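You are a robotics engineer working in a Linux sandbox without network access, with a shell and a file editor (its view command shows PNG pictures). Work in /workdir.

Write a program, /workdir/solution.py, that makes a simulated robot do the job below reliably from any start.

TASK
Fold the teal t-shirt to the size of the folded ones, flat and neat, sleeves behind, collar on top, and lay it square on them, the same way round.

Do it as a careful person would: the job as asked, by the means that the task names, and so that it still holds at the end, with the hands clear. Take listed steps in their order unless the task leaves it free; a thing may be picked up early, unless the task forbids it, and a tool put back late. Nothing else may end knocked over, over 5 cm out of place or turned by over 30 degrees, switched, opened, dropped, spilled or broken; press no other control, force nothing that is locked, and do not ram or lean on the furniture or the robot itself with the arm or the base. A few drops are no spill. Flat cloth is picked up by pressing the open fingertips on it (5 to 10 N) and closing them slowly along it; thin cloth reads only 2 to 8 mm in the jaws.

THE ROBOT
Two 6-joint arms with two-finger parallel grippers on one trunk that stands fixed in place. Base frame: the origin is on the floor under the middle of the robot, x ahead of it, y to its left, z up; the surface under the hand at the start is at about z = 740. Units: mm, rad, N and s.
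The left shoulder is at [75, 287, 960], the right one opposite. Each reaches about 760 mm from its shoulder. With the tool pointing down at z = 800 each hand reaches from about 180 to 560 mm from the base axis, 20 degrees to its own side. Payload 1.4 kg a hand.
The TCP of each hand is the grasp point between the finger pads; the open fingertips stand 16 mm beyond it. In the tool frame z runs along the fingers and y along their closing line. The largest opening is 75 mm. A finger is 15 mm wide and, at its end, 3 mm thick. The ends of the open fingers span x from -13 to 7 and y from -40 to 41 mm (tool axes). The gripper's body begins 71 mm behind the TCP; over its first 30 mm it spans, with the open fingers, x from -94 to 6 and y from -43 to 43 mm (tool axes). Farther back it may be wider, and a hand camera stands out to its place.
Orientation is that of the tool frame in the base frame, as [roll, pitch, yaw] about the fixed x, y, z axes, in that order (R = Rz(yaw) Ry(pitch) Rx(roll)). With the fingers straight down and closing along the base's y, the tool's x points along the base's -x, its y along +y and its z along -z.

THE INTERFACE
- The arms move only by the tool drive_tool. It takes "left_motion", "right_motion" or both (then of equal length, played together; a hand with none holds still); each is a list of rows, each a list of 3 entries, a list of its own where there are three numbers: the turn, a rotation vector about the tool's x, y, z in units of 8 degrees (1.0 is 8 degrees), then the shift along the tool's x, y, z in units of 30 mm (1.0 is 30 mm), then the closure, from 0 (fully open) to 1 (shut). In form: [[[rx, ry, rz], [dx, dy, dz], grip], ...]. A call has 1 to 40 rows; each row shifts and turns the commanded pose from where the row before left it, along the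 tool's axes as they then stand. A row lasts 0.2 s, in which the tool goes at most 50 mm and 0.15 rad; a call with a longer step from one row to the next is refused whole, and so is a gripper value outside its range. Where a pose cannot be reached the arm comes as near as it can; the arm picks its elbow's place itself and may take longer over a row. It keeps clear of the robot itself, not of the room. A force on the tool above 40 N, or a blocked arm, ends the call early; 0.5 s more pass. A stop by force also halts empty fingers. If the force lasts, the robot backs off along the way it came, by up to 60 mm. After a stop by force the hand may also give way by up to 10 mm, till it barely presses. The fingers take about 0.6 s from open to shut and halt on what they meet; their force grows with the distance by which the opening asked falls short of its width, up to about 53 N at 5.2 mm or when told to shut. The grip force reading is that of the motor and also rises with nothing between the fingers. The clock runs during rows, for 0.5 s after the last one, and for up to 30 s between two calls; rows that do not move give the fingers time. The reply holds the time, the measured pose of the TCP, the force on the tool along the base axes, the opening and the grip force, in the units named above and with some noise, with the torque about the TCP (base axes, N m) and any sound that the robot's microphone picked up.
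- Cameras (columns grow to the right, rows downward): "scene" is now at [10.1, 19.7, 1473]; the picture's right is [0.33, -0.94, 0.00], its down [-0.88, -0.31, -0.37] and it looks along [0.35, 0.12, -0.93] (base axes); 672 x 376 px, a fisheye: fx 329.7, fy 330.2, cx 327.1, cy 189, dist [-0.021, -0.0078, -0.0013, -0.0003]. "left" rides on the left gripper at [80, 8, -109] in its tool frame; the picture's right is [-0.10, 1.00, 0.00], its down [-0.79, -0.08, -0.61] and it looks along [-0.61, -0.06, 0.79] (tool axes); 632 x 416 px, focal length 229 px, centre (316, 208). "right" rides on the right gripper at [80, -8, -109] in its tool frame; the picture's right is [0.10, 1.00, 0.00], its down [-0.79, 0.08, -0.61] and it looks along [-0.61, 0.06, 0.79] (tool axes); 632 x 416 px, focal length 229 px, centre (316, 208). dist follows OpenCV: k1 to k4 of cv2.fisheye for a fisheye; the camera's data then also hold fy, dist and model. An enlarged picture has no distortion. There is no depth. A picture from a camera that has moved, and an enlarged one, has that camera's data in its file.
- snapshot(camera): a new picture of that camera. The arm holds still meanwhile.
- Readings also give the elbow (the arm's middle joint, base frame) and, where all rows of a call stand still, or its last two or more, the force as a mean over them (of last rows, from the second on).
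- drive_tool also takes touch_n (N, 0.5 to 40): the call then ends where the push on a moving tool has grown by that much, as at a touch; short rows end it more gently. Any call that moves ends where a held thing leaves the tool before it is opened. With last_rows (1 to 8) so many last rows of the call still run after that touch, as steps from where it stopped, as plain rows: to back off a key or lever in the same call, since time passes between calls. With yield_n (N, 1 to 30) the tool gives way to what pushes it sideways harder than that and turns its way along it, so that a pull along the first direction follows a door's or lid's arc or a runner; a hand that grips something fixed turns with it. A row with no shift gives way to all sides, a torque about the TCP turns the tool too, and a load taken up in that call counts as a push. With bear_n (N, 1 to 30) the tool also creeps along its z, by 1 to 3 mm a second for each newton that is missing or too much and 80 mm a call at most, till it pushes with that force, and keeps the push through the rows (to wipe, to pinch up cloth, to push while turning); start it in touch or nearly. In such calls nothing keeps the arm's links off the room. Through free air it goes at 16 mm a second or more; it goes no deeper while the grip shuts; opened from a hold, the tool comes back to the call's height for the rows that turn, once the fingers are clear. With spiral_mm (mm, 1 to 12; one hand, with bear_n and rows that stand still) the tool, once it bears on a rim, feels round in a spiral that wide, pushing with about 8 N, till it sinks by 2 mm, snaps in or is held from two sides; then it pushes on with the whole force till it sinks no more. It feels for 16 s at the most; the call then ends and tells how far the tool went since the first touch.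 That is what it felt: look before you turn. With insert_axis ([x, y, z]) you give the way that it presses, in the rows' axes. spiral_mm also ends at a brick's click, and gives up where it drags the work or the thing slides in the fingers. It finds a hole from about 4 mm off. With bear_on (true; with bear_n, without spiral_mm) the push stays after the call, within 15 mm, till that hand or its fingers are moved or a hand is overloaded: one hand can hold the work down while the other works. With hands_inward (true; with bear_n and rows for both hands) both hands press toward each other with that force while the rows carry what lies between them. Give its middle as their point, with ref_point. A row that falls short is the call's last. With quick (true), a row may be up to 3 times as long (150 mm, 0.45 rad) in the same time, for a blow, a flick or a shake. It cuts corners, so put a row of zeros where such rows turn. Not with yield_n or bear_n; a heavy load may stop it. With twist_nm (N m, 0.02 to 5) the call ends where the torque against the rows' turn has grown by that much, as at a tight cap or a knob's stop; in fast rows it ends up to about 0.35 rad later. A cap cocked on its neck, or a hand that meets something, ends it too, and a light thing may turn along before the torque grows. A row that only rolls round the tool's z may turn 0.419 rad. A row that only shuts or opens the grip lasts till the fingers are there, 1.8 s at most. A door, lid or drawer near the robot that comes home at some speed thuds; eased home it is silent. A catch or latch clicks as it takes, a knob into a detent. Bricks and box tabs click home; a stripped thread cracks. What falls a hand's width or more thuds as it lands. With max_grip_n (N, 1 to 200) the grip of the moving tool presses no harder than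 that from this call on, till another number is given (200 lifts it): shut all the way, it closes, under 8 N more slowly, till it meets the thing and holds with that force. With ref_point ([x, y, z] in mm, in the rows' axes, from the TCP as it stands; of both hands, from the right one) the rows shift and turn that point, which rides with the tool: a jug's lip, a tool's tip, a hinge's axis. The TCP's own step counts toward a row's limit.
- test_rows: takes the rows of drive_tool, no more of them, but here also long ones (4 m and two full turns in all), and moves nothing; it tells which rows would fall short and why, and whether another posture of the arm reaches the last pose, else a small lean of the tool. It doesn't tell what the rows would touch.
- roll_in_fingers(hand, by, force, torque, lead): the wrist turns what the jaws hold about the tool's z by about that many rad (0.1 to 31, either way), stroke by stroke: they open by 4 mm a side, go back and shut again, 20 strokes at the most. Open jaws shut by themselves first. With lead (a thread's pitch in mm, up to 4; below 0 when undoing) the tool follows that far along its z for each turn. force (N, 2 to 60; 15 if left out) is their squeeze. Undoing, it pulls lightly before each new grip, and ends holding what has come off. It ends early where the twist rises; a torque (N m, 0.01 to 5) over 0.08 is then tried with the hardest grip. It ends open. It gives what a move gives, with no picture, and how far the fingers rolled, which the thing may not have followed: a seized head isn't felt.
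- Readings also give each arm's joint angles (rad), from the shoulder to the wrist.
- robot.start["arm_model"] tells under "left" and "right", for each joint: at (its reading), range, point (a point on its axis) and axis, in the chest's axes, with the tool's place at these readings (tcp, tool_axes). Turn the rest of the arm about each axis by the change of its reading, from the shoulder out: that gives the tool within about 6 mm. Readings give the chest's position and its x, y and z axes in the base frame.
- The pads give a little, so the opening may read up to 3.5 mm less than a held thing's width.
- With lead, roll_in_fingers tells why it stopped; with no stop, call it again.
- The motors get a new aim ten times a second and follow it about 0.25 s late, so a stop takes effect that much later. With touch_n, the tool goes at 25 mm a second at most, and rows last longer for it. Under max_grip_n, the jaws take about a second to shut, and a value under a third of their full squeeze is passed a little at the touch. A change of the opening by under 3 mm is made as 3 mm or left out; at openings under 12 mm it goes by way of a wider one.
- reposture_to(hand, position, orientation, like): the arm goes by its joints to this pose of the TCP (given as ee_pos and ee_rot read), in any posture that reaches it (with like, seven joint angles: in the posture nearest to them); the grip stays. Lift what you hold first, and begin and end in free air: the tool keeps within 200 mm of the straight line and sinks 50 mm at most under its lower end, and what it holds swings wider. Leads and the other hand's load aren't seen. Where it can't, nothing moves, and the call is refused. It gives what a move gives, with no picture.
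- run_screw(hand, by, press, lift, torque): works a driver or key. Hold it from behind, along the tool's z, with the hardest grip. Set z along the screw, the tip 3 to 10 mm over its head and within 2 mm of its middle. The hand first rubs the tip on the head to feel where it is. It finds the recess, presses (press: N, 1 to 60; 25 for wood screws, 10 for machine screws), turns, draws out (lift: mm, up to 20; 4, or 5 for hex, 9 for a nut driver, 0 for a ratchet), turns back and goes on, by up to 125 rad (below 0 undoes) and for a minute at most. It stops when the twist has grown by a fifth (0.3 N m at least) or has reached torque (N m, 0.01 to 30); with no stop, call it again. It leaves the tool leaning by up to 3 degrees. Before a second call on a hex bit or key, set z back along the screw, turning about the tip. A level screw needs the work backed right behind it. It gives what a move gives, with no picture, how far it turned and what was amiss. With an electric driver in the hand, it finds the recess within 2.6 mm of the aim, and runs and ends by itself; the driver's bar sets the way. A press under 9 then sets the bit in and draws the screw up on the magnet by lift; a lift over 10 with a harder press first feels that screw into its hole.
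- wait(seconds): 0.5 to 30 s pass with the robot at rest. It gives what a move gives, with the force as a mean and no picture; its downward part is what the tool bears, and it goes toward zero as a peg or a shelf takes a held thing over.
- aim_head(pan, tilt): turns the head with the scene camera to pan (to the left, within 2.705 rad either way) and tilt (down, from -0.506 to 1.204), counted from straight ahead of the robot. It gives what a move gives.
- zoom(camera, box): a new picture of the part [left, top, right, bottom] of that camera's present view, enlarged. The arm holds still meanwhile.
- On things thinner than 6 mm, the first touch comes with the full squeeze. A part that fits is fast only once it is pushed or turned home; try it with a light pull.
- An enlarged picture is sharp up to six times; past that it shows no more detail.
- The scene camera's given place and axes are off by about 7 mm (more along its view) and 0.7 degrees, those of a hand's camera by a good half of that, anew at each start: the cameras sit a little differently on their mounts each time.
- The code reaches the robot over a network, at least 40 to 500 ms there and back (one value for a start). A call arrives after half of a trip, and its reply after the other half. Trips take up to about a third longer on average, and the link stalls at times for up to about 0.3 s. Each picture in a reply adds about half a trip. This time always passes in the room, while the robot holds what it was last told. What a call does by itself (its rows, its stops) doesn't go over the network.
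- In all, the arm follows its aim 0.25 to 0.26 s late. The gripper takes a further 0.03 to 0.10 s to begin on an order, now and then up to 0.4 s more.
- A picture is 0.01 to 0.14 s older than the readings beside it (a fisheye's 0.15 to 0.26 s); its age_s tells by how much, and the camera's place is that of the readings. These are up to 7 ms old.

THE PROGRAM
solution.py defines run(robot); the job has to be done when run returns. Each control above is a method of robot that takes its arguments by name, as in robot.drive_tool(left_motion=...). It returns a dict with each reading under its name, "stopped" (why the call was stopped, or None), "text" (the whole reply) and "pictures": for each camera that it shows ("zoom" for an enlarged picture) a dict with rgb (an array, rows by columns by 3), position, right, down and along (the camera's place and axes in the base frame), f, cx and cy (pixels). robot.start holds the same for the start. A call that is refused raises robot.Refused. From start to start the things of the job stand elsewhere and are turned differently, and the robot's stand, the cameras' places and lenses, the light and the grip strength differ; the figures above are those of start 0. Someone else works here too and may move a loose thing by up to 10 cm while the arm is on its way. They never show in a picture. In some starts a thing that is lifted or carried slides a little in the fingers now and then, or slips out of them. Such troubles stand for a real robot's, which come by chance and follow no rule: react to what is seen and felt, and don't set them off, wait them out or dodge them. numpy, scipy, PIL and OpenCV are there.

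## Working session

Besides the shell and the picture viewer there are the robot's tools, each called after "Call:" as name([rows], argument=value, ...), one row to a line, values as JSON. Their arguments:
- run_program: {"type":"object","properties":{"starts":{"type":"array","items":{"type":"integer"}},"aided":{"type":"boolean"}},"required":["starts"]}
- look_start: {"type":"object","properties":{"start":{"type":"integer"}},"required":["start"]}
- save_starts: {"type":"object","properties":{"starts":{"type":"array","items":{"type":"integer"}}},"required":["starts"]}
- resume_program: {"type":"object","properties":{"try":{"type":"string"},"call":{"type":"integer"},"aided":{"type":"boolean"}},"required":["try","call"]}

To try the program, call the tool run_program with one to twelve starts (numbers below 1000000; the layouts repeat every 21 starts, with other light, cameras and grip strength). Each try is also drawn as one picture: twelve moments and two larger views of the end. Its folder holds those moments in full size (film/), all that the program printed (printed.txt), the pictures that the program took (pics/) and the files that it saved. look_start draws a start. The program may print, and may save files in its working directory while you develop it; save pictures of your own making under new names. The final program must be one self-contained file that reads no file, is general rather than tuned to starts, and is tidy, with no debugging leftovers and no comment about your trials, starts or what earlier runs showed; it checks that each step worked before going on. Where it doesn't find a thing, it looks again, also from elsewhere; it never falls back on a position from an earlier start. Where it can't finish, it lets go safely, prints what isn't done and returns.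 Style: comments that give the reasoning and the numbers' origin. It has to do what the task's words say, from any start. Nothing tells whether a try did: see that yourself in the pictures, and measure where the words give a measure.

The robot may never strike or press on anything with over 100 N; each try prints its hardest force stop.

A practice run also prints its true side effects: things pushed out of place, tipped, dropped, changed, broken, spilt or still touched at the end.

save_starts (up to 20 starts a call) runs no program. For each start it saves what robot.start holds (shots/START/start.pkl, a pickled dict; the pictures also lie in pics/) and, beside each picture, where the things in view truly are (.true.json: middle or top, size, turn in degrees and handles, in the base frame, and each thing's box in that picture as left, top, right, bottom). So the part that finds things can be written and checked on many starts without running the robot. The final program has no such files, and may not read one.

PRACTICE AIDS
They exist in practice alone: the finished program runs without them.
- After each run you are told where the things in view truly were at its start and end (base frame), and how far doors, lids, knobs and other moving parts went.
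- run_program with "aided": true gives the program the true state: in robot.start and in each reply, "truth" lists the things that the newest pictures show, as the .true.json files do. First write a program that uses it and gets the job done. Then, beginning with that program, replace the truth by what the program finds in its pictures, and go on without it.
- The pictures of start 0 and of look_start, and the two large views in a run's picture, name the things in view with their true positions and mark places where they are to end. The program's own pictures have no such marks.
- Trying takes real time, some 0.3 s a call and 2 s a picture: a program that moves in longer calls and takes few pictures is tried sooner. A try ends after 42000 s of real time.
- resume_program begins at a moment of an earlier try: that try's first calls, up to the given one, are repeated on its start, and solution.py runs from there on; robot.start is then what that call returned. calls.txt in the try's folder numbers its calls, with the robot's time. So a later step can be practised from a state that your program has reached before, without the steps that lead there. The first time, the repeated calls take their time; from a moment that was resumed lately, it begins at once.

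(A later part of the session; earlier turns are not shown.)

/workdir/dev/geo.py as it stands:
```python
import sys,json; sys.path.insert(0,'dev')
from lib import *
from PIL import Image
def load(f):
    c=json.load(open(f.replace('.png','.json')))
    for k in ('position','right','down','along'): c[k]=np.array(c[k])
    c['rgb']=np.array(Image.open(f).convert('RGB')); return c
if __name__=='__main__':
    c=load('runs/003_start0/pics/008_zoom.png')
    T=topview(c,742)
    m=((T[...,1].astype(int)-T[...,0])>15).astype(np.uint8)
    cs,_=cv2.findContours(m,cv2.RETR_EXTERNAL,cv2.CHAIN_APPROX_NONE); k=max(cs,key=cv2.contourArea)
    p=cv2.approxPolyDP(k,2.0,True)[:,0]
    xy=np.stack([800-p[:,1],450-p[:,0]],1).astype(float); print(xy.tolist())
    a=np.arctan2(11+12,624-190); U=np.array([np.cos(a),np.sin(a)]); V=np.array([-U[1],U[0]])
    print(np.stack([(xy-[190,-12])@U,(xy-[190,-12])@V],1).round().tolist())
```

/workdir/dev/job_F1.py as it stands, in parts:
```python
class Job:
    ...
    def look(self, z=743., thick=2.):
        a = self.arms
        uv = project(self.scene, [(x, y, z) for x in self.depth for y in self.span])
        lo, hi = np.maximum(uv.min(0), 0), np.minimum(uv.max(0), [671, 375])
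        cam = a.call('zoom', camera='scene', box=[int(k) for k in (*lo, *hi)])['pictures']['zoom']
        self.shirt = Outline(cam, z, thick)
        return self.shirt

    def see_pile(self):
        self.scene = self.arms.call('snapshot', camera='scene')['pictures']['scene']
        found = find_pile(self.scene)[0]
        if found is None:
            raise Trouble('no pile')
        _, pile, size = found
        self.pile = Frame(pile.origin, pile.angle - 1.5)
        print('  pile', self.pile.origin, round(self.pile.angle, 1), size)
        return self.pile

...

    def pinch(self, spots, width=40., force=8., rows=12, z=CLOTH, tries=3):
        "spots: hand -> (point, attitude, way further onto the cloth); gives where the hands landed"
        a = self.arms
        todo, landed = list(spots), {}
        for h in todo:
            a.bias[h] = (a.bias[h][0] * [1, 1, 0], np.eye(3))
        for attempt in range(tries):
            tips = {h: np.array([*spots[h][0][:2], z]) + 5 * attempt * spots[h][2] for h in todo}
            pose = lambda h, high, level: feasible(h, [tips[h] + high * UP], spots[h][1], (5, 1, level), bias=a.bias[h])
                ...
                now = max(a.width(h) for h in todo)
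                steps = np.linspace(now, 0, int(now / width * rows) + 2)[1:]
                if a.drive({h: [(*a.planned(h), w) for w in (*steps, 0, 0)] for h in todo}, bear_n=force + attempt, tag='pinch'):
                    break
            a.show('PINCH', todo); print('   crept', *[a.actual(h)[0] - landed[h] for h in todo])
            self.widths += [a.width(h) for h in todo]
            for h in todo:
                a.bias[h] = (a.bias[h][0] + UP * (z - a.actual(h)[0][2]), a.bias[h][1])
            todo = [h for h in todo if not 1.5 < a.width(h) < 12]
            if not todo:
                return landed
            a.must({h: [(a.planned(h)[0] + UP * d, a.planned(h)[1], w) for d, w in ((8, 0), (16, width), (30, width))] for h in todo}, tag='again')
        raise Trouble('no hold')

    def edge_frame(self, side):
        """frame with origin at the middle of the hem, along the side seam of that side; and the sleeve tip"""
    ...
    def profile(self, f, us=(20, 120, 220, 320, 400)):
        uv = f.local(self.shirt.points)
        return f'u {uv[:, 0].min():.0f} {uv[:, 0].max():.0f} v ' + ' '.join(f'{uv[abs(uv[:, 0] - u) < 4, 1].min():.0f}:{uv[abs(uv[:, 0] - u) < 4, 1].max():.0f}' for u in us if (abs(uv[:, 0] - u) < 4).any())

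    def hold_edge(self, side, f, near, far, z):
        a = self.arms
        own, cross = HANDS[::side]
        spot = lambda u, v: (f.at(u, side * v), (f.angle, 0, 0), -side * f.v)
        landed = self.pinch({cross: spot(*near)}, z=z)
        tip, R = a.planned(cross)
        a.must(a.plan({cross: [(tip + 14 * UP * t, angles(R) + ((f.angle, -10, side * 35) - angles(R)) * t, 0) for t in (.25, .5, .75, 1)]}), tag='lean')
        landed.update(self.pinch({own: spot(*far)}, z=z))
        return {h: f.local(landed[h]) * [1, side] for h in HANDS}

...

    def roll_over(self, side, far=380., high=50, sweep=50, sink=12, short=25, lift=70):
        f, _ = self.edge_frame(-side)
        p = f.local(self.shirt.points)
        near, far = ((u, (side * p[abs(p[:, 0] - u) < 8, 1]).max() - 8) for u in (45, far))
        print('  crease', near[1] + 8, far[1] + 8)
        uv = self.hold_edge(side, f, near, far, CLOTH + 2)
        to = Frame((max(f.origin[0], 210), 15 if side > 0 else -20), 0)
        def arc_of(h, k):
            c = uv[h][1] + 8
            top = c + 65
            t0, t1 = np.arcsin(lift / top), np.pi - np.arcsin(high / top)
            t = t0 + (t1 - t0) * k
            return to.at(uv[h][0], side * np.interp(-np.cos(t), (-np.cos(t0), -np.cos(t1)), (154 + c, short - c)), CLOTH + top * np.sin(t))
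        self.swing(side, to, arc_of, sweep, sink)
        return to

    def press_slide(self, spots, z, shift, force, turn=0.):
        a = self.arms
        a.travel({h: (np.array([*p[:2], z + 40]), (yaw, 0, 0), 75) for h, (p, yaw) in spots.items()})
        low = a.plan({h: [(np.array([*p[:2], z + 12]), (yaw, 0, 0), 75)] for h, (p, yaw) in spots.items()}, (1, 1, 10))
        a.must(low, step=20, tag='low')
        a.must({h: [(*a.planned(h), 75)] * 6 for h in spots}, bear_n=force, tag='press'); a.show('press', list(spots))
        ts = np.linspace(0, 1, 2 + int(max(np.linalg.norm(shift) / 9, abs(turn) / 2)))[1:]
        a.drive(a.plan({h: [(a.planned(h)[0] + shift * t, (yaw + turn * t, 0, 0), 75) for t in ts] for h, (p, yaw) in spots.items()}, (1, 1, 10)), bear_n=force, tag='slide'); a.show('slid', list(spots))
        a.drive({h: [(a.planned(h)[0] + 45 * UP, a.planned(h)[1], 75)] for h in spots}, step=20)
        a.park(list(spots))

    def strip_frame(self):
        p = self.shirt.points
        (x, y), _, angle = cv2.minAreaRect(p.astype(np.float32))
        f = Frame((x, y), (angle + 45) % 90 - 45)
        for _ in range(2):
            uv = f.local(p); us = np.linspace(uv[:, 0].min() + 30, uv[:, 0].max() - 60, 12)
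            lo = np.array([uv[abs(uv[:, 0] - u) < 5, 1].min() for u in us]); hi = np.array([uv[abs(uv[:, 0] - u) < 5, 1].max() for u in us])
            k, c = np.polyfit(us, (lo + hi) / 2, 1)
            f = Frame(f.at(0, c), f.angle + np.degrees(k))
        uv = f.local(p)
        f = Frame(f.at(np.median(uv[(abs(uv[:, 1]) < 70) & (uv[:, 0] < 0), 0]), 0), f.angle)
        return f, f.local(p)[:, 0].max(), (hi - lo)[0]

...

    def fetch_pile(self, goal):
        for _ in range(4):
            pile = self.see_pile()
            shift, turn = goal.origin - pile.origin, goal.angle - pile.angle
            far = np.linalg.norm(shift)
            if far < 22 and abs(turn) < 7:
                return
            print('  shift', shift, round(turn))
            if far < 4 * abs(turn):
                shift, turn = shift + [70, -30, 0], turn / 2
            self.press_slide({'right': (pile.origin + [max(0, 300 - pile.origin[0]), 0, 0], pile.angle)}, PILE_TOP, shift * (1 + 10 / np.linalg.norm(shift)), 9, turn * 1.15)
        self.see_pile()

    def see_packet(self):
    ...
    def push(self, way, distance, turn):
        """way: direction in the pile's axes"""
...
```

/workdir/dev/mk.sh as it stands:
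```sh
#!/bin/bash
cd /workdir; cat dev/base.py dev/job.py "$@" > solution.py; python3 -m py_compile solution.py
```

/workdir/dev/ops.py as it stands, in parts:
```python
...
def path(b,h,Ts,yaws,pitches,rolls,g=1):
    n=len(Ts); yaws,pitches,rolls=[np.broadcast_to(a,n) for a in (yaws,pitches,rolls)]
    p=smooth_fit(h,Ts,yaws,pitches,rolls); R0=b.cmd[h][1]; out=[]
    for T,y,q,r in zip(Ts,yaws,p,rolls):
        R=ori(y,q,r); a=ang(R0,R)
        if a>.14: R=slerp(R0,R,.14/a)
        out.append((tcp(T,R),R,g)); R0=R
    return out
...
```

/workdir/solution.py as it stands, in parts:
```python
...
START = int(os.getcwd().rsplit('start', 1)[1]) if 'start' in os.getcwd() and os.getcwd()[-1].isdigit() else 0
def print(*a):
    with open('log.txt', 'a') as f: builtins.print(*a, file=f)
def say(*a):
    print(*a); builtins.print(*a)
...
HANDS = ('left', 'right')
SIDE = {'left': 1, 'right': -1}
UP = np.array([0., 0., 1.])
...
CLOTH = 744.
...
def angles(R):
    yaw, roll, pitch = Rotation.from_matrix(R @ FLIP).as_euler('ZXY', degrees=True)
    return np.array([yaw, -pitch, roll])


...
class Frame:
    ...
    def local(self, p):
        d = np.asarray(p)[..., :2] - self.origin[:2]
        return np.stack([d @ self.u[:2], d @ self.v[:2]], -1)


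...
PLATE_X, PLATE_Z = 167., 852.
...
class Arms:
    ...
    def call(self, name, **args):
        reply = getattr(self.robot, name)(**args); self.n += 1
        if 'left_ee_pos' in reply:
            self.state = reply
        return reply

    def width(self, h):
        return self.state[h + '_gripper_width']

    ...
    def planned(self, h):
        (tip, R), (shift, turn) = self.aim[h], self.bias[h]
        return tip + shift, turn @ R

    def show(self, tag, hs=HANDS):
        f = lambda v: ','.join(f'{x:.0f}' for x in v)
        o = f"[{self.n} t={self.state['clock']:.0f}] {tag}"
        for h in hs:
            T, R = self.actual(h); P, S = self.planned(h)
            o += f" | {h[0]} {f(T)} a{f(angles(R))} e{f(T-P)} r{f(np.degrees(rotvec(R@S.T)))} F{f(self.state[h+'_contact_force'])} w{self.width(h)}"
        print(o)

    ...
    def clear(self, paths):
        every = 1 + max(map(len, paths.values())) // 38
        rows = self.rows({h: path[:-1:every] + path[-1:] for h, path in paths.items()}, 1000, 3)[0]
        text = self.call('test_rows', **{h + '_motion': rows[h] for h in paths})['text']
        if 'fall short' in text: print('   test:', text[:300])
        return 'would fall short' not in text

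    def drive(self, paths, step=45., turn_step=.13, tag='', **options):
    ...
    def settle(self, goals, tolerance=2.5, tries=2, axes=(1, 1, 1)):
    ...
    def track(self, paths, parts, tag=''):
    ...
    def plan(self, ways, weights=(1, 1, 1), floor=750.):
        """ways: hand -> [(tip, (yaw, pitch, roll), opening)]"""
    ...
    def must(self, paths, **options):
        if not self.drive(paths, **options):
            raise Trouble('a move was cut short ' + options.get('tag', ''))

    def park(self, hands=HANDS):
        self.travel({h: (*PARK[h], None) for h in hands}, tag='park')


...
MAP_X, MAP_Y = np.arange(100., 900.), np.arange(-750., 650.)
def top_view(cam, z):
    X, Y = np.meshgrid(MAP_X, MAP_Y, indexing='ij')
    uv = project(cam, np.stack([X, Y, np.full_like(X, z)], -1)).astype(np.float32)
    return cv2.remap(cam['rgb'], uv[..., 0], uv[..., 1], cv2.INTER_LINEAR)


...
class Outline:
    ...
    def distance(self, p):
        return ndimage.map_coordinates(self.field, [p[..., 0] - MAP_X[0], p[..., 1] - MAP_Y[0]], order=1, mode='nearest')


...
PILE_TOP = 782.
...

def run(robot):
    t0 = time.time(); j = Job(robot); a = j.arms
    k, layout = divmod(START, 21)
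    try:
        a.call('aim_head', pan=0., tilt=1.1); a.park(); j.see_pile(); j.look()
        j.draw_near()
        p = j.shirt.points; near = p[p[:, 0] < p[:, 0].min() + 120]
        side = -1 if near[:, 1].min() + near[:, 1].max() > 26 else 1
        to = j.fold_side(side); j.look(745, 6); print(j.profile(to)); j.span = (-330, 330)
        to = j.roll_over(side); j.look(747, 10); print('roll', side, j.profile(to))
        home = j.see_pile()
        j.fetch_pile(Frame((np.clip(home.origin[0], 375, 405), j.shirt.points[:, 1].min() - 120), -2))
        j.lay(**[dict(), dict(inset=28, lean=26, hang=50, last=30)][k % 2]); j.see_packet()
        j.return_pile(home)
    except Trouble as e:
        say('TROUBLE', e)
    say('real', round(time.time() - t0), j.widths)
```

View /workdir/pics/sheet.png

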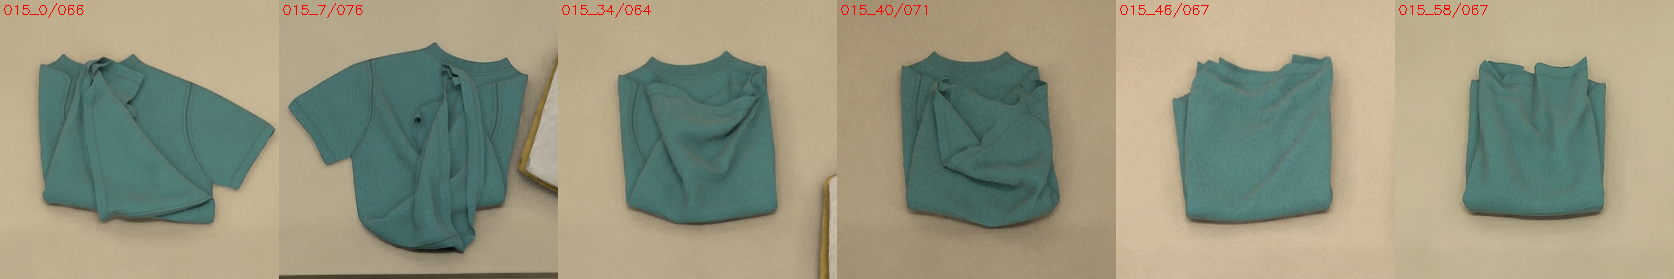

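```bash
cd /workdir; python3 - <<'EOF'
s=open('dev/job_F1.py').read()
def cut(s,a,b):
    i=s.index('    def '+a); k=s.index('    def '+b) if b else len(s)
    return s[:i]+s[k:]
s=cut(s,'roll_over','press_slide'); s=cut(s,'strip_frame','fetch_pile'); s=cut(s,'lay(','push(')
s=cut(s,'hold_edge','press_slide')
new='''    def hold_edge(self, f, near, far, z, width=40., lean=35., roll=0., least=1.5):
        a = self.arms
        spot = lambda u, v: (f.at(u, v), (f.angle, 0, roll), f.v)
        landed = self.pinch({'left': spot(*near)}, z=z, width=width, least=least)
        tip, R = a.planned('left')
        a.must(a.plan({'left': [(tip + 14 * UP * t, angles(R) + ((f.angle, -10, -lean) - angles(R)) * t, 0) for t in (.25, .5, .75, 1)]}), tag='lean')
        landed.update(self.pinch({'right': spot(*far)}, z=z, width=width, least=least))
        return {h: f.local(landed[h]) for h in HANDS}

    def let_go(self, sweep, sink, weights=(1, 1, 1)):
        a = self.arms
        away = {}
        for h in HANDS:
            tip, R = a.planned(h)
            away[h] = [(tip + (sweep - UP * sink) * t, angles(R), 30) for t in (0, *np.linspace(.1, 1, 7))]
            away[h] += [(tip + sweep + UP * 45 * t, angles(R), 30) for t in (.5, 1)]
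        away = a.plan(away, weights)
        for i, k in ((0, 1), (1, 8), (8, 10)):
            a.drive({h: away[h][i:k] for h in HANDS}, tag='away')
        a.park()

    def place_shirt(self):
        for _ in range(3):
            f, _ = self.edge_frame(1)
            x, y = f.origin[:2]
            row = np.median(self.shirt.view[:int(self.shirt.points[:, 0].min() - MAP_X[0]) - 8, int(y - MAP_Y[0]) - 150:int(y - MAP_Y[0]) + 150].astype(float), axis=1)
            edge = MAP_X[np.flatnonzero(abs(row / row[-1] - 1).max(1) > .15).max(initial=0)]
            goal = max(self.hem_x, edge + 32)
            shift = np.array([goal - x, max(60 - y, 0), 0])
            print('  table edge', edge, 'goal', goal, 'shift', shift)
            if -28 < shift[0] < 10 and shift[1] < 30:
                return
            way = f.local(f.origin + shift) / np.linalg.norm(shift)
            spot = f.at(*([245, 0] + way * [130 if way[0] > 0 else 190, 135]))
            self.press_slide({'left': (spot, 0)}, CLOTH, shift * (1 + 10 / np.linalg.norm(shift)), 7)
            self.look()

    def fold_side(self, crease=83., high=35):
        a = self.arms
        f, tip = self.edge_frame(-1)
        uv = self.hold_edge(f, (38, -166 + 8), (tip[0] - 8, tip[1] + 15), CLOTH)
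        out = {h: -uv[h][1] - 18 for h in HANDS}
        r = {'right': out['right'] - crease - 14, 'left': max(out['left'] - crease - 4, 8)}
        to = Frame((f.origin[0], min(f.origin[1] - 20, 50)), f.angle)
        def arc_of(h, k):
            k = .1 + .9 * k
            return to.at(uv[h][0], r[h] * (1 - np.cos(np.pi * k)) - out[h], CLOTH + 18 + (high - 18) * k + (.85 * r[h] + 8) * np.sin(np.pi * k))
        want = {'right': np.array([to.angle, 0, 0]), 'left': np.array([to.angle, -10, -35])}
        drag = {}
        n = int(max(np.linalg.norm(arc_of('right', 0) - a.planned('right')[0]) / 14, 6))
        for h in HANDS:
            p0, R = a.planned(h)
            drag[h] = [(p0 + (arc_of(h, 0) - p0) * [t, t, min(1, 3 * t)], angles(R) + (want[h] - angles(R)) * min(1, n * t / 6), 0) for t in np.linspace(0, 1, n + 1)[1:]]
        drag, arc = a.plan(drag), a.plan({h: [(arc_of(h, k), want[h], 0) for k in np.linspace(0, 1, 21)[1:]] for h in HANDS})
        a.must(drag, tag='drag'); a.settle({h: drag[h][-1][:2] for h in HANDS}, tries=1, tolerance=6)
        a.must(arc, tag='fold'); a.settle({h: arc[h][-1][:2] for h in HANDS}, tries=1)
        self.let_go(70 * to.v, 13)
        return to

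    def refit(self, shape, guess):
        def gaps(x):
            f = Frame(x, x[2])
            return np.concatenate([self.shirt.distance(f.origin[:2] + shape @ [f.u[:2], f.v[:2]]), (x - first) * [.02, .1, .5]])
        first = np.array([*guess.origin[:2], guess.angle])
        x = first
        for scale in (10, 3):
            x = least_squares(gaps, x, loss='cauchy', f_scale=scale, jac='3-point').x
        print('  refit', x, x - first, 'fit', np.median(abs(gaps(x))).round(1))
        return Frame(x, x[2])

    def fold_hem(self, lift=200., high=42., short=55., lean=12.):
        a = self.arms
        f, _ = self.edge_frame(1)
        p = f.local(self.shirt.points)
        top, crease = p[:, 0].max(), np.median([p[abs(p[:, 0] - u) < 5, 1].min() for u in (30, 45, 60)])
        vs = {'left': 166 - 24, 'right': crease + 24}
        us = {h: p[(abs(p[:, 1] - vs[h]) < 6), 0].min() + 8 for h in HANDS}
        print('  hem', us, vs, self.profile(f))
        landed = self.pinch({h: (f.at(us[h], vs[h]), (f.angle - SIDE[h] * 90, lean, 0), f.u) for h in HANDS}, z=CLOTH + 1)
        vs = {h: f.local(landed[h])[1] + SIDE[h] * 3 for h in HANDS}
        want = {h: (f.angle - SIDE[h] * 90, lean, 0) for h in HANDS}
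        back = 225 - f.origin[0]
        a.must(a.plan({h: [(f.at(us[h] + (back - us[h]) * t ** 2, vs[h], CLOTH + lift * t), want[h], 0) for t in np.linspace(0, 1, 14)[1:]] for h in HANDS}, (1, 1, .1)), tag='up')
        a.show('up')
        self.look()
        pull = top - self.shirt_top(f)
        to = self.refit(p[p[:, 0] > 340][::4], Frame(f.at(-pull, 0), f.angle))
        end = top - short
        over = {}
        for h in HANDS:
            first = to.local(f.at(back, vs[h]))
            over[h] = [(to.at(first[0] + (end - first[0]) * (1 - np.cos(np.pi * t)) ** .8 / 2 ** .8, np.interp(t, (0, .4), (first[1], vs[h])), CLOTH + high + (lift - high) * np.cos(np.pi / 2 * max(0, t - .3) / .7)),
                        (to.angle - SIDE[h] * 90, lean, 0), 0) for t in np.linspace(0, 1, 24)[1:]]
        over = a.plan(over, (1, 1, .1))
        a.must(over, tag='over'); a.settle({h: over[h][-1][:2] for h in HANDS}, tries=1); a.show('over')
        self.let_go(55 * to.u, 12, (1, 1, .1))
        return to

    def shirt_top(self, f):
        return f.local(self.shirt.points)[:, 0].max()

    def crease_frame(self, f):
        p = f.local(self.shirt.points)
        us = np.linspace(p[:, 0].min() + 25, p[:, 0].max() - 45, 12)
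        k, c = np.polyfit(us, [p[abs(p[:, 0] - u) < 5, 1].min() for u in us], 1)
        g = Frame(f.at(0, c), f.angle + np.degrees(k))
        p = g.local(self.shirt.points)
        fold = np.median([p[abs(p[:, 1] - v) < 5, 0].min() for v in range(30, 170, 20)])
        g = Frame(g.at(fold, 0), g.angle)
        p = g.local(self.shirt.points)
        print('  piece', g.origin, round(g.angle, 1), 'len', p[:, 0].max().round(), 'span', p[:, 1].max().round(), 'edge', np.array([p[abs(p[:, 0] - u) < 5, 1].min() for u in range(25, 200, 25)]))
        return g, p[:, 0].max(), p[:, 1].max()

    def lay(self, f, width=45., roll=5., lean=48., drag=(-70., 255.), turn=(-115., 175.), end=(65., 58.)):
        a, pile = self.arms, self.pile
        f, length, span = self.crease_frame(f)
        p = f.local(self.shirt.points)
        near, far = ((u, p[abs(p[:, 0] - u) < 8, 1].min() + width / 2 - 12) for u in (26, length - 62))
        uv = self.hold_edge(f, near, far, CLOTH + 5, width, lean, roll)
        us = {h: uv[h][0] - (length - 8) / 2 - SIDE[h] * 2 for h in HANDS}
        want = {'left': np.array([pile.angle, -10, -lean]), 'right': np.array([pile.angle, 0, 0])}
        at = lambda h, v, z: (pile.at(us[h], v, PILE_TOP + z), want[h], 0)
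        up = {}
        for h in HANDS:
            p0, R = a.planned(h)
            p1 = at(h, 130, drag[1] + 20)[0]
            up[h] = [(p0 + (p1 - p0) * [t ** 1.5, t ** 1.5, t], angles(R) + (want[h] - angles(R)) * min(1, 3 * t), 0) for t in np.linspace(0, 1, 20)[1:]]
        across = a.plan({h: [at(h, *((130, drag[1] + 20) + np.subtract(drag, (130, drag[1] + 20)) * t)) for t in np.linspace(0, 1, 16)[1:]] for h in HANDS})
        down = a.plan({h: [at(h, *(drag + np.subtract(turn, drag) * t)) for t in np.linspace(0, 1, 8)[1:]] for h in HANDS})
        arc = a.plan({h: [at(h, turn[0] + (end[0] - turn[0]) * np.sin(t), end[1] + (turn[1] - end[1]) * (np.cos(t) - .1 * np.sin(2 * t))) for t in np.linspace(0, np.pi / 2, 18)[1:]] for h in HANDS})
        up = a.plan(up)
        print('  clear', a.clear({h: up[h] + across[h] + down[h] + arc[h] for h in HANDS}))
        a.track(up, 1, 'up'); a.show('up'); self.peek()
        a.track(across, 2, 'across'); a.show('across'); self.peek()
        a.track(down, 1, 'down'); a.show('down'); self.peek()
        a.track(arc, 2, 'arc'); a.settle({h: arc[h][-1][:2] for h in HANDS}, tries=1); a.show('laid'); self.peek()
        self.let_go(50 * pile.v, 12)

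    def peek(self):
        a = self.arms
        r = a.call('snapshot', camera='left')
        self.truth(r)

    def truth(self, r=None):
        r = r or self.arms.call('snapshot', camera='scene')
        T = r.get('truth')
        if not T: return
        T = {t['name']: t for t in (T['things'] if isinstance(T, dict) else T)}
        w, t = T.get('folded white t-shirt'), T.get('teal t-shirt')
        if w: self.white = Frame(w['centre'], (w['yaw'] + 45) % 90 - 45)
        if not t: return
        f = self.white
        y = T.get('folded yellow t-shirt')
        print('  TRUE white', f.origin[:2], round(f.angle), 'yellow', y and (f.local(y['centre']), round((y['yaw'] + 45) % 90 - 45)), 'teal', f.local(t['centre']), 'neck', f.local(t['neck']), 'own', *f.local(t['own_corners']).round(), 'corners', *f.local(t['corners']).round(), 'top', t['top_z'], 'open', t['lies_open'])

'''
s=s.replace("    def press_slide",new+"    def press_slide",1)
s=s.replace("z=CLOTH, tries=3):","z=CLOTH, tries=3, least=1.5):").replace("if not 1.5 < a.width(h) < 12]","if not least < a.width(h) < 14]")
s=s.replace("""        self.scene = self.arms.call('snapshot', camera='scene')['pictures']['scene']
""","""        r = self.arms.call('snapshot', camera='scene'); self.scene = r['pictures']['scene']; self.truth(r)
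""")
s=s.replace("    def see_pile(self):","""    def see_plate(self):
        view = top_view(self.scene, PLATE_Z)[:160, (abs(MAP_Y) < 200)].max(2)
        edge = MAP_X[np.argmax(np.diff(np.median(view, axis=1)))] + .5
        self.hem_x = 242 + 1.1 * (edge - PLATE_X)
        print('  plate', edge)

    def see_pile(self):""")
open('dev/job.py','w').write(s)
open('dev/x7.py','w').write('''

def run(robot):
    t0 = time.time(); j = Job(robot); a = j.arms
    k, layout = divmod(START, 21)
    try:
        a.call('aim_head', pan=0., tilt=1.1); a.park(); j.see_pile(); j.see_plate(); j.look()
        j.place_shirt()
        to = j.fold_side(); j.span = (-250, 400); j.look(745, 6)
        to = j.fold_hem(); j.look(749, 14)
        home = j.see_pile()
        j.fetch_pile(Frame((np.clip(home.origin[0], 355, 420), min(max(home.origin[1], -235), j.shirt.points[:, 1].min() - 135)), np.clip(home.angle, -8, 8)))
        j.lay(to); j.see_packet(); j.truth()
    except Trouble as e:
        say('TROUBLE', e)
    say('real', round(time.time() - t0), j.widths)
''')
EOF
sh dev/mk.sh dev/x7.py; python3 - <<'EOF'
import sys,glob; sys.path.insert(0,'/workdir'); sys.path.insert(0,'/workdir/dev')
import os; os.chdir('/workdir')
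import solution as S, numpy as np, json
from geo import load
for d in sorted(glob.glob('runs/022*')):
    f=sorted(glob.glob(d+'/pics/*scene.png'))[1]; c=load(f)
    view=S.top_view(c,852)[:160,(abs(S.MAP_Y)<200)].max(2)
    e=S.MAP_X[np.argmax(np.diff(np.median(view,axis=1)))]+.5
    reg=[l.split('d[')[1].split()[0] for l in open(d+'/log.txt') if l.startswith('   reg')]
    print(d,e,reg)
EOF
rm -f log.txt
```

```text
runs/022_start115 213.5 ['-1.6', '12.8', '0.1', '10.6']
runs/022_start126 162.5 ['-20.', '7.2', '-9.3', '7.1', '-3.5', '0.5']
runs/022_start139 152.5 ['-20.1', '-6.1', '-20.1', '-7.3', '-20.4', '-18.3', '-6.8', '-14.3']
runs/022_start26 151.5 ['-12.7', '-3.6', '-35.9', '-7.', '-13.6', '-26.6']
runs/022_start29 214.5 ['12.5', '0.8', '10.5', '12.9', '1.7', '1.8']
runs/022_start39 162.5 ['-14.1', '19.6', '-15.', '19.2', '-2.3', '4.5']
runs/022_start45 165.5 ['0.6', '9.8', '-0.3', '-1.4', '-3.5', '-1.9', '3.6']
runs/022_start48 164.5 ['-5.1', '14.1', '-8.1', '13.7', '11.8', '-4.7']
runs/022_start56 173.5 ['-3.1', '14.2', '1.1', '12.8', '9.7', '-2.5']
runs/022_start57 163.5 ['-4.4', '-2.2', '-2.6', '-14.3', '-12.9', '-12.7']
runs/022_start64 151.5 ['-13.8', '-14.2', '-16.7', '-13.7', '-20.', '-23.7']
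runs/022_start70 212.5 ['-1.5', '-0.2', '-3.', '6.7', '-2.6', '-10.7']
```

```bash
cd /workdir; python3 - <<'EOF'
s=open('dev/job.py').read()
s=s.replace("""        view = top_view(self.scene, PLATE_Z)[:160, (abs(MAP_Y) < 200)].max(2)
        edge = MAP_X[np.argmax(np.diff(np.median(view, axis=1)))] + .5
""","""        near = abs(MAP_X - PLATE_X) < 32
        view = top_view(self.scene, PLATE_Z)[near][:, abs(MAP_Y) < 200].max(2)
        edge = MAP_X[near][np.argmax(np.diff(np.median(view, axis=1)))] + .5
""")
open('dev/job.py','w').write(s)
EOF
sh dev/mk.sh dev/x7.py; cat dev/mk.sh
```

```text
#!/bin/bash
cd /workdir; cat dev/base.py dev/job.py "$@" > solution.py; python3 -m py_compile solution.py
```

Call:
run_program(starts=[252,257,264,269], aided=true)

```text
start 252: the program ran to its end; ended at 86 s after 39 calls; force stops 0; side effects: none; picture: runs/023_start252/film.png
truly, at the start (base frame, mm): teal t-shirt middle [421.0, 0.0, 742.0], its own corners (two of the hem, then the upper outer ends) [[199.0, -178.0, 742.0], [181.0, 154.0, 742.0], [523.0, 258.0, 743.0], [549.0, -246.0, 743.0]], the middle of its top edge [624.0, 11.0, 742.0], 100% lying open; folded white t-shirt middle [336.0, -409.0, 771.0], turned -73.0 degrees; folded yellow t-shirt middle [346.0, -398.0, 750.0], turned -75.0 degrees
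truly, at the end (base frame, mm): teal t-shirt middle [451.0, 76.0, 745.0], its own corners (two of the hem, then the upper outer ends) [[242.0, -9.0, 754.0], [206.0, 170.0, 743.0], [543.0, 299.0, 742.0], [552.0, 125.0, 764.0]], the middle of its top edge [652.0, 55.0, 742.0], 74% lying open; folded yellow t-shirt middle [346.0, -398.0, 750.0], turned -75.0 degrees; folded white t-shirt middle [336.0, -409.0, 771.0], turned -73.0 degrees
TROUBLE a move was cut short near
real 472 [3.8, 2.1]

start 257: the program ran to its end; ended at 89 s after 42 calls; force stops 0; side effects: guest tee is still touched; picture: runs/023_start257/film.png
truly, at the start (base frame, mm): teal t-shirt middle [421.0, -50.0, 742.0], its own corners (two of the hem, then the upper outer ends) [[199.0, -228.0, 742.0], [181.0, 104.0, 742.0], [523.0, 208.0, 743.0], [549.0, -296.0, 743.0]], the middle of its top edge [624.0, -39.0, 742.0], 100% lying open; folded white t-shirt middle [306.0, -453.0, 771.0], turned -75.0 degrees; folded yellow t-shirt middle [316.0, -441.0, 750.0], turned -78.0 degrees
truly, at the end (base frame, mm): teal t-shirt middle [434.0, 66.0, 747.0], its own corners (two of the hem, then the upper outer ends) [[233.0, 19.0, 792.0], [214.0, 140.0, 778.0], [513.0, 292.0, 742.0], [547.0, 132.0, 749.0]], the middle of its top edge [637.0, 56.0, 742.0], 71% lying open
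TROUBLE a move was cut short up
real 584 [4.1, 2.6, 2.2, 3.6]

start 264: the program ran to its end; ended at 209 s after 103 calls; force stops 0; side effects: guest pile was pushed out of place; picture: runs/023_start264/film.png
truly, at the start (base frame, mm): teal t-shirt middle [421.0, 50.0, 742.0], its own corners (two of the hem, then the upper outer ends) [[199.0, -128.0, 742.0], [181.0, 205.0, 742.0], [523.0, 309.0, 743.0], [549.0, -196.0, 743.0]], the middle of its top edge [624.0, 61.0, 742.0], 100% lying open; folded white t-shirt middle [409.0, -367.0, 771.0], turned -81.0 degrees; folded yellow t-shirt middle [420.0, -356.0, 750.0], turned -84.0 degrees
truly, at the end (base frame, mm): teal t-shirt middle [376.0, -253.0, 793.0], its own corners (two of the hem, then the upper outer ends) [[402.0, -301.0, 798.0], [395.0, -283.0, 786.0], [412.0, -245.0, 783.0], [432.0, -265.0, 785.0]], the middle of its top edge [495.0, -191.0, 783.0], 33% lying open; folded white t-shirt middle [412.0, -244.0, 771.0], turned -80.0 degrees; folded yellow t-shirt middle [423.0, -232.0, 750.0], turned -82.0 degrees
real 1231 [4.4, 2.1, 2.5, 3.4, 6.1, 4.8]

start 269: the program ran to its end; ended at 168 s after 85 calls; force stops 0; side effects: none; picture: runs/023_start269/film.png
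truly, at the start (base frame, mm): teal t-shirt middle [471.0, 100.0, 742.0], its own corners (two of the hem, then the upper outer ends) [[249.0, -78.0, 742.0], [231.0, 254.0, 742.0], [573.0, 358.0, 743.0], [599.0, -146.0, 743.0]], the middle of its top edge [674.0, 111.0, 742.0], 100% lying open; folded white t-shirt middle [372.0, -275.0, 771.0], turned -99.0 degrees; folded yellow t-shirt middle [382.0, -278.0, 750.0], turned -101.0 degrees
truly, at the end (base frame, mm): teal t-shirt middle [331.0, -224.0, 798.0], its own corners (two of the hem, then the upper outer ends) [[312.0, -280.0, 794.0], [369.0, -232.0, 792.0], [378.0, -219.0, 783.0], [391.0, -252.0, 789.0]], the middle of its top edge [451.0, -184.0, 783.0], 29% lying open; folded white t-shirt middle [369.0, -233.0, 771.0], turned -99.0 degrees; folded yellow t-shirt middle [379.0, -237.0, 750.0], turned -101.0 degrees
real 1228 [2.8, 4.0, 2.4, 3.4, 6.2, 4.0]
```

```bash
cd /workdir; for s in 252 257; do echo == $s; tail -n 14 runs/023_start$s/log.txt | cut -c1-260; done; for s in 264; do echo == $s; cat runs/023_start$s/log.txt | cut -c1-260; done; python3 dev/ends.py 023 6 0.65 '[0,1,2,3,4,5]' 750 '(250,250)'
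```

```text
== 252
   crept [ 0.8 -6.  -0.1]
   reg d[ 1.  17.   3.9] r[ 0.1 -3.5 -1.9] miss 0.16 n184 sd[1.2 0.8 1.5][0.3 0.9 0.5] sun[]
   landed right [ 0.9 -0.4 -0.7] [ 4.9 14.8  0.2] [ 4.5 14.6  0.1]
[26 t=58] PINCH | r 576,-155,742 a5,16,1 e0,0,0 r0,0,0 F2,1,10 w2.1
   crept [ 4.8  4.5 -1.1]
  frame [234.3   9.5   0. ] 8.1 tip [338.9 250.2] top 437.0
  hem {'left': np.float64(6.4469290063254725), 'right': np.float64(7.463140098797551)} {'left': 142, 'right': np.float64(-41.51404029275149)} u -2 437 v -65:166 -65:167 -74:165 -81:243 -87:146
   reg d[-6.2  2.   4.3] r[-0.  -1.7 -1.8] miss 0.12 n223 sd[1.5 2.  4.1][1.1 0.7 0.6] sun[]
   reg d[-2.4 18.2  6.4] r[ 3.6 -3.5  1.2] miss 0.30 n241 sd[1.3 1.8 3.4][0.6 0.4 0.4] sun[]
[39 t=86] near | l 219,148,785 a-83,11,2 e-2,-2,26 r-13,-6,-2 F-1,3,0 w39.5 | r 244,-36,784 a99,12,-2 e-4,-4,25 r0,-2,1 F-2,-1,0 w39.9
    ! left hand out of reach, approached as far as the arm can: row 1 (row 1: the arm would meet the other arm; short by 8.0 mm and 0.052 rad)
    ! the right forearm leant on something, up to 5 N
TROUBLE a move was cut short near
real 472 [3.8, 2.1]
== 257
[24 t=52] PINCH | r 598,-156,746 a7,15,2 e0,0,0 r0,0,0 F1,1,10 w2.6
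   crept [ 2.4  5.8 -0. ]
  frame [233.7  -8.7   0. ] 8.9 tip [335.2 256.8] top 447.0
  hem {'left': np.float64(6.875268653302688), 'right': np.float64(8.14255273368885)} {'left': 142, 'right': np.float64(-41.67812516097426)} u -1 447 v -65:166 -67:167 -69:166 -73:252 -78:164
   reg d[3.2 8.  0.1] r[3.6 2.  0.5] miss 0.10 n201 sd[1.7 1.7 4.2][1.1 0.7 0.7] sun[]
   reg d[  2.9 -17.9   3.1] r[-2.6 -0.5 -0.7] miss 0.35 n187 sd[2.7 2.4 4.1][0.7 0.5 0.7] sun[]
   landed left [ 0.  -1.3  3.8] [-106.    40.2   -3.2] [-104.7   38.7   -3.7]
   landed right [0.4 0.5 1.8] [98.5 12.  -0. ] [98.9 12.   0. ]
[41 t=87] PINCH | l 220,121,748 a-106,42,-2 e0,0,0 r0,0,0 F-1,2,13 w2.2 | r 255,-45,747 a98,12,-1 e0,0,0 r0,0,0 F-1,-2,8 w3.6
   crept [  1.7 -10.8  -0.9] [6.5 3.3 0.5]
[42 t=89] up | l 215,139,773 a-81,9,-11 e12,7,-171 r1,11,-0 F2,-1,-1 w2.2 | r 245,-50,778 a99,13,1 e13,4,-166 r1,1,-0 F-0,0,-2 w3.4
    ! left hand out of reach, approached as far as the arm can: row 8 (row 8: the arm would meet the other arm; short by 4.0 mm and 0.052 rad)
TROUBLE a move was cut short up
real 584 [4.1, 2.6, 2.2, 3.6]
== 264
  TRUE white [ 409. -367.] 9 yellow (array([12.6,  9.1]), 6) teal [ 77.1 410. ] neck [279.3 389.1] own [-170.  269.] [-136.  601.] [218. 650.] [165. 147.] corners [-136.  601.] [-170.  269.] [165. 147.] [218. 650.] top 748.0 open 1.0
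  pile [ 407.  -359.9    0. ] 9.9 [218.1 174.5]
  plate 162.5
  frame [196.1  49.4   0. ] 3.5 tip [330.8 258.8] top 442.0
  table edge 100.0 goal 237.05 shift [41.  10.6  0. ]
[7 t=13] press | l 569,97,742 a-0,16,-1 e0,0,0 r0,0,0 F-7,1,3 w75.0
[8 t=15] slid | l 620,109,740 a-2,26,-1 e0,0,0 r0,0,0 F-6,2,3 w75.0
  frame [239.9  72.4   0. ] 1.4 tip [334.8 258.5] top 449.0
  table edge 185.0 goal 237.05 shift [-2.9  0.   0. ]
  frame [237.9  73.4   0. ] 1.4 tip [ 333.8 -256.8] top 451.0
   reg d[-7.5  3.9  4.3] r[-1.2 -3.9  0.6] miss 0.17 n263 sd[1.2 1.3 3.4][0.6 0.4 0.3] sun[]
   landed left [-0.7 -1.1  6.3] [ 1.3 -0.2 -0.3] [ 1.4 -0.   0. ]
[17 t=38] PINCH | l 276,-80,751 a1,-1,1 e0,0,0 r0,0,0 F2,-0,11 w4.4
   crept [-3.5  4.4  0.7]
   reg d[ 5.2 19.8  1.3] r[-0.6  1.2  2.8] miss 0.12 n178 sd[1.3 0.8 1.5][0.4 0.9 0.5] sun[]
   landed right [ 0.1 -0.7  0.2] [1.9 8.4 0. ] [1.4 8.7 0.1]
[23 t=53] PINCH | r 570,-155,744 a2,8,1 e0,0,0 r0,0,0 F2,2,10 w2.1
   crept [ 0.5  5.4 -0.1]
  frame [234.6  30.7   0. ] 3.7 tip [336.5 256.1] top 446.0
  hem {'left': np.float64(6.140174745340062), 'right': np.float64(7.313132702130986)} {'left': 142, 'right': np.float64(-43.91420153713048)} u -2 446 v -67:166 -72:166 -75:166 -77:250 -79:163
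   reg d[-3.9  8.6  6.8] r[ 0.7 -3.9  1.8] miss 0.18 n229 sd[1.4 1.8 3.9][0.8 0.5 0.5] sun[]
   reg d[2.7 0.8 4.3] r[0.2 0.5 4.5] miss 0.20 n199 sd[2.4 2.4 4.1][0.8 0.7 0.6] sun[]
   landed left [2.1 0.4 3.1] [-86.6  12.4   0.3] [-86.3  12.    0. ]
   landed right [ 3.2 -0.1  2.6] [93.1 12.2 -1.1] [93.7 12.  -0. ]
[40 t=87] pinch | l 241,171,748 a-87,12,2 e7,-2,-0 r0,-2,-0 F-1,0,6 w6.3 | r 254,-9,749 a93,13,-3 e6,4,2 r1,-1,0 F-0,-1,6 w7.6
    ! stopped in row 10 (right hand): the held thing left the tool; the commanded pose is now the measured one
[41 t=94] PINCH | l 242,171,748 a-87,12,2 e0,0,0 r0,0,0 F-1,-0,8 w2.5 | r 255,-8,749 a93,13,-3 e0,0,0 r0,0,0 F-0,-1,10 w3.4
   crept [ 8.6 -2.2 -0.5] [6.7 4.6 1. ]
[42 t=98] up | l 220,175,941 a-87,13,1 e5,0,-3 r-1,-1,-0 F1,0,-1 w2.5 | r 231,-14,939 a94,13,-0 e3,3,-5 r1,-0,0 F0,0,-2 w3.4
  refit [ 15.1 122.6  -5.6] [-54.5 102.5  -9.3] fit 20.0
[45 t=104] over | l 419,229,785 a-96,12,0 e-3,2,-1 r-0,0,1 F-2,-0,-0 w2.5 | r 399,38,783 a84,12,0 e-4,-1,-4 r-0,1,-0 F1,1,0 w3.4
  TRUE white [ 409. -367.] 9 yellow (array([12.6,  9.1]), 6) teal [ 65.3 469.6] neck [171.5 379.8] own [111. 437.] [ 84. 592.] [175. 647.] [116. 489.] corners [-54. 389.] [140. 307.] [175. 647.] [ -2. 621.] top 787.0 open 0.44
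  pile [ 406.4 -359.4    0. ] 9.4 [216.8 174.5]
  TRUE white [ 409. -367.] 9 yellow (array([12.6,  9.1]), 6) teal [ 65.3 469.6] neck [171.5 379.8] own [111. 437.] [ 84. 592.] [175. 647.] [116. 489.] corners [-54. 389.] [140. 307.] [175. 647.] [ -2. 621.] top 787.0 open 0.44
  pile [ 406.4 -359.6    0. ] 9.6 [216.9 174.2]
  shift [ -0.1 124.6   0. ] -2
[55 t=120] press | r 405,-359,776 a10,-1,0 e0,0,0 r0,0,0 F1,1,6 w74.5
[56 t=124] slid | r 400,-232,776 a9,-1,-1 e0,0,0 r0,0,0 F3,-4,11 w74.1
  TRUE white [ 414. -244.] 19 yellow (array([10.8,  6.9]), 16) teal [101.  336.4] neck [190.1 229.6] own [140. 297.] [140. 454.] [240. 492.] [154. 347.] corners [-30. 278.] [146. 163.] [240. 492.] [ 61. 497.] top 787.0 open 0.44
  pile [ 412.4 -235.6    0. ] 19.1 [219.5 175.1]
  shift [-6.   0.6  0. ] -11
[62 t=135] press | r 418,-229,776 a18,2,1 e0,0,0 r0,0,0 F1,0,7 w74.5
[63 t=138] slid | r 478,-261,775 a12,-3,0 e0,0,0 r0,0,0 F-5,2,8 w74.5
  TRUE white [ 472. -274.] 15 yellow (array([12.8,  9. ]), 12) teal [ 29.1 386.7] neck [125.4 286.3] own [ 71. 350.] [ 60. 507.] [157. 551.] [ 81. 401.] corners [-98. 319.] [ 86. 217.] [157. 551.] [-22. 544.] top 787.0 open 0.44
  pile [ 471.  -265.6    0. ] 14.9 [217.4 175.8]
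  shift [-64.6  30.6   0. ] -7
[69 t=149] press | r 482,-265,776 a15,3,0 e0,0,0 r0,0,0 F-0,1,9 w74.5
[70 t=152] slid | r 418,-231,776 a7,2,-0 e0,0,0 r0,0,0 F5,-3,11 w74.3
  TRUE white [ 412. -244.] 10 yellow (array([12.9,  9.9]), 8) teal [ 49.1 347.8] neck [153.8 256.2] own [ 94. 314.] [ 70. 470.] [162. 523.] [100. 366.] corners [-71. 269.] [121. 184.] [162. 523.] [-15. 500.] top 787.0 open 0.44
  pile [ 409.5 -235.1    0. ] 10.8 [217.5 174.7]
  piece [274.6  18.9   0. ] -12.5 len 242.0 span 335.0 edge [1.4 0.3 1.  0.3 0.4 0.2 0.3]
   reg d[-12.8   5.6   3.8] r[-0.6 -7.1  0.6] miss 0.12 n249 sd[1.9 2.8 3.2][0.8 0.6 0.7] sun[]
   landed left [-2.3  2.4  3.2] [-12.    0.2   5. ] [-12.5  -0.    5. ]
[78 t=167] PINCH | l 298,32,754 a-13,-1,6 e0,0,0 r0,0,0 F-1,3,10 w6.1
   crept [-2.4  5.5  2. ]
   reg d[16.9  8.7  5.4] r[ 2.5 -1.8  7.6] miss 0.19 n121 sd[4.5 1.3 4.2][1.2 2.3 1. ] sun[]
   landed right [ 0.5  1.7 -1.3] [-13.1  -0.2   5.9] [-12.5  -0.    5. ]
[85 t=182] PINCH | r 456,-0,749 a-13,-0,7 e0,0,0 r0,0,0 F-2,-1,8 w4.8
   crept [3.2 7.6 1.1]
  clear True
   track up [0.5 7.6 1.4] [-2.4  1.4 -7.2]
[87 t=187] up | l 292,-118,1058 a8,-7,-51 e1,3,-1 r-2,-2,-1 F-4,3,-1 w5.5 | r 447,-94,1050 a9,20,7 e-2,1,-7 r-3,-1,-1 F4,1,2 w4.6
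  TRUE white [ 412. -244.] 10 yellow (array([12.9,  9.9]), 8) teal [-41.7 132.2] neck [ 90.5 127.2] own [ -9. 168.] [-18. 145.] [-11. 139.] [ 15. 132.] corners [-153.  174.] [ 86. 107.] [108. 118.] [-154.  186.] top 1074.0 open 0.1
   track across [-0.6  3.   1.3] [-2.5  0.8  3.7]
   track across [-1.5  1.9 -2.6] [-3.7  3.   5.1]
[90 t=192] across | l 327,-320,1034 a17,-4,-64 e-1,6,-2 r0,-0,-0 F-4,6,-1 w5.2 | r 483,-289,1042 a9,18,-3 e-7,5,3 r-2,-0,-1 F-1,0,-1 w4.6
  TRUE white [ 412. -244.] 10 yellow (array([12.9,  9.9]), 8) teal [-38.1 -66.4] neck [ 95.8 -55.5] own [-15. -31.] [-24. -33.] [-1.  0.] [ 21. -51.] corners [-156.  -44.] [-120.  -87.] [111. -66.] [110. -55.] top 1066.0 open 0.12
   track down [ 1.4 -1.   4. ] [ 0.7 -3.2  5.2]
[92 t=194] down | l 339,-367,961 a19,-1,-68 e0,4,2 r-0,-0,-0 F0,-0,1 w5.2 | r 496,-339,962 a10,7,-3 e-5,0,8 r-2,-1,-1 F-5,1,-1 w4.6
  TRUE white [ 412. -244.] 10 yellow (array([12.9,  9.9]), 8) teal [ -36.4 -108.3] neck [ 101.2 -111.3] own [-16. -80.] [-25. -42.] [-0. -1.] [  23. -100.] corners [-151.  -85.] [-106. -142.] [ 115. -123.] [-11.   5.] top 982.0 open 0.16
   track arc [ 3.7 -3.3 -7.4] [ 0.2 -5.3 -3.1]
   track arc [ 1.4 -3.   5. ] [-0.  -3.5 -1.8]
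[96 t=200] laid | l 305,-192,841 a10,-9,-49 e7,-5,1 r-2,-1,1 F-2,3,1 w5.2 | r 461,-159,837 a10,-0,-0 e-3,-8,-2 r-3,-0,-1 F2,1,0 w4.6
  TRUE white [ 412. -244.] 10 yellow (array([12.9,  9.9]), 8) teal [-34.9  -8.1] neck [91.8 36.6] own [-19. -56.] [-24. -35.] [-0. -1.] [ 16. -23.] corners [-115.   59.] [-133. -112.] [  69. -102.] [106.  67.] top 855.0 open 0.28
  packet top 101.0 bottom -151.0 far [-101.  125.] mid [-104.  123.] near [-105.  107.] sun [[-16.  24.]]
  TRUE white [ 412. -244.] 10 yellow (array([12.9,  9.9]), 8) teal [-37.   -2.6] neck [90.9 37.8] own [-20. -54.] [-24. -35.] [-0. -1.] [ 16. -24.] corners [-110.  102.] [-131. -114.] [  70. -101.] [ 83. 117.] top 821.0 open 0.33
real 1231 [4.4, 2.1, 2.5, 3.4, 6.1, 4.8]
(972, 1944, 3)
```

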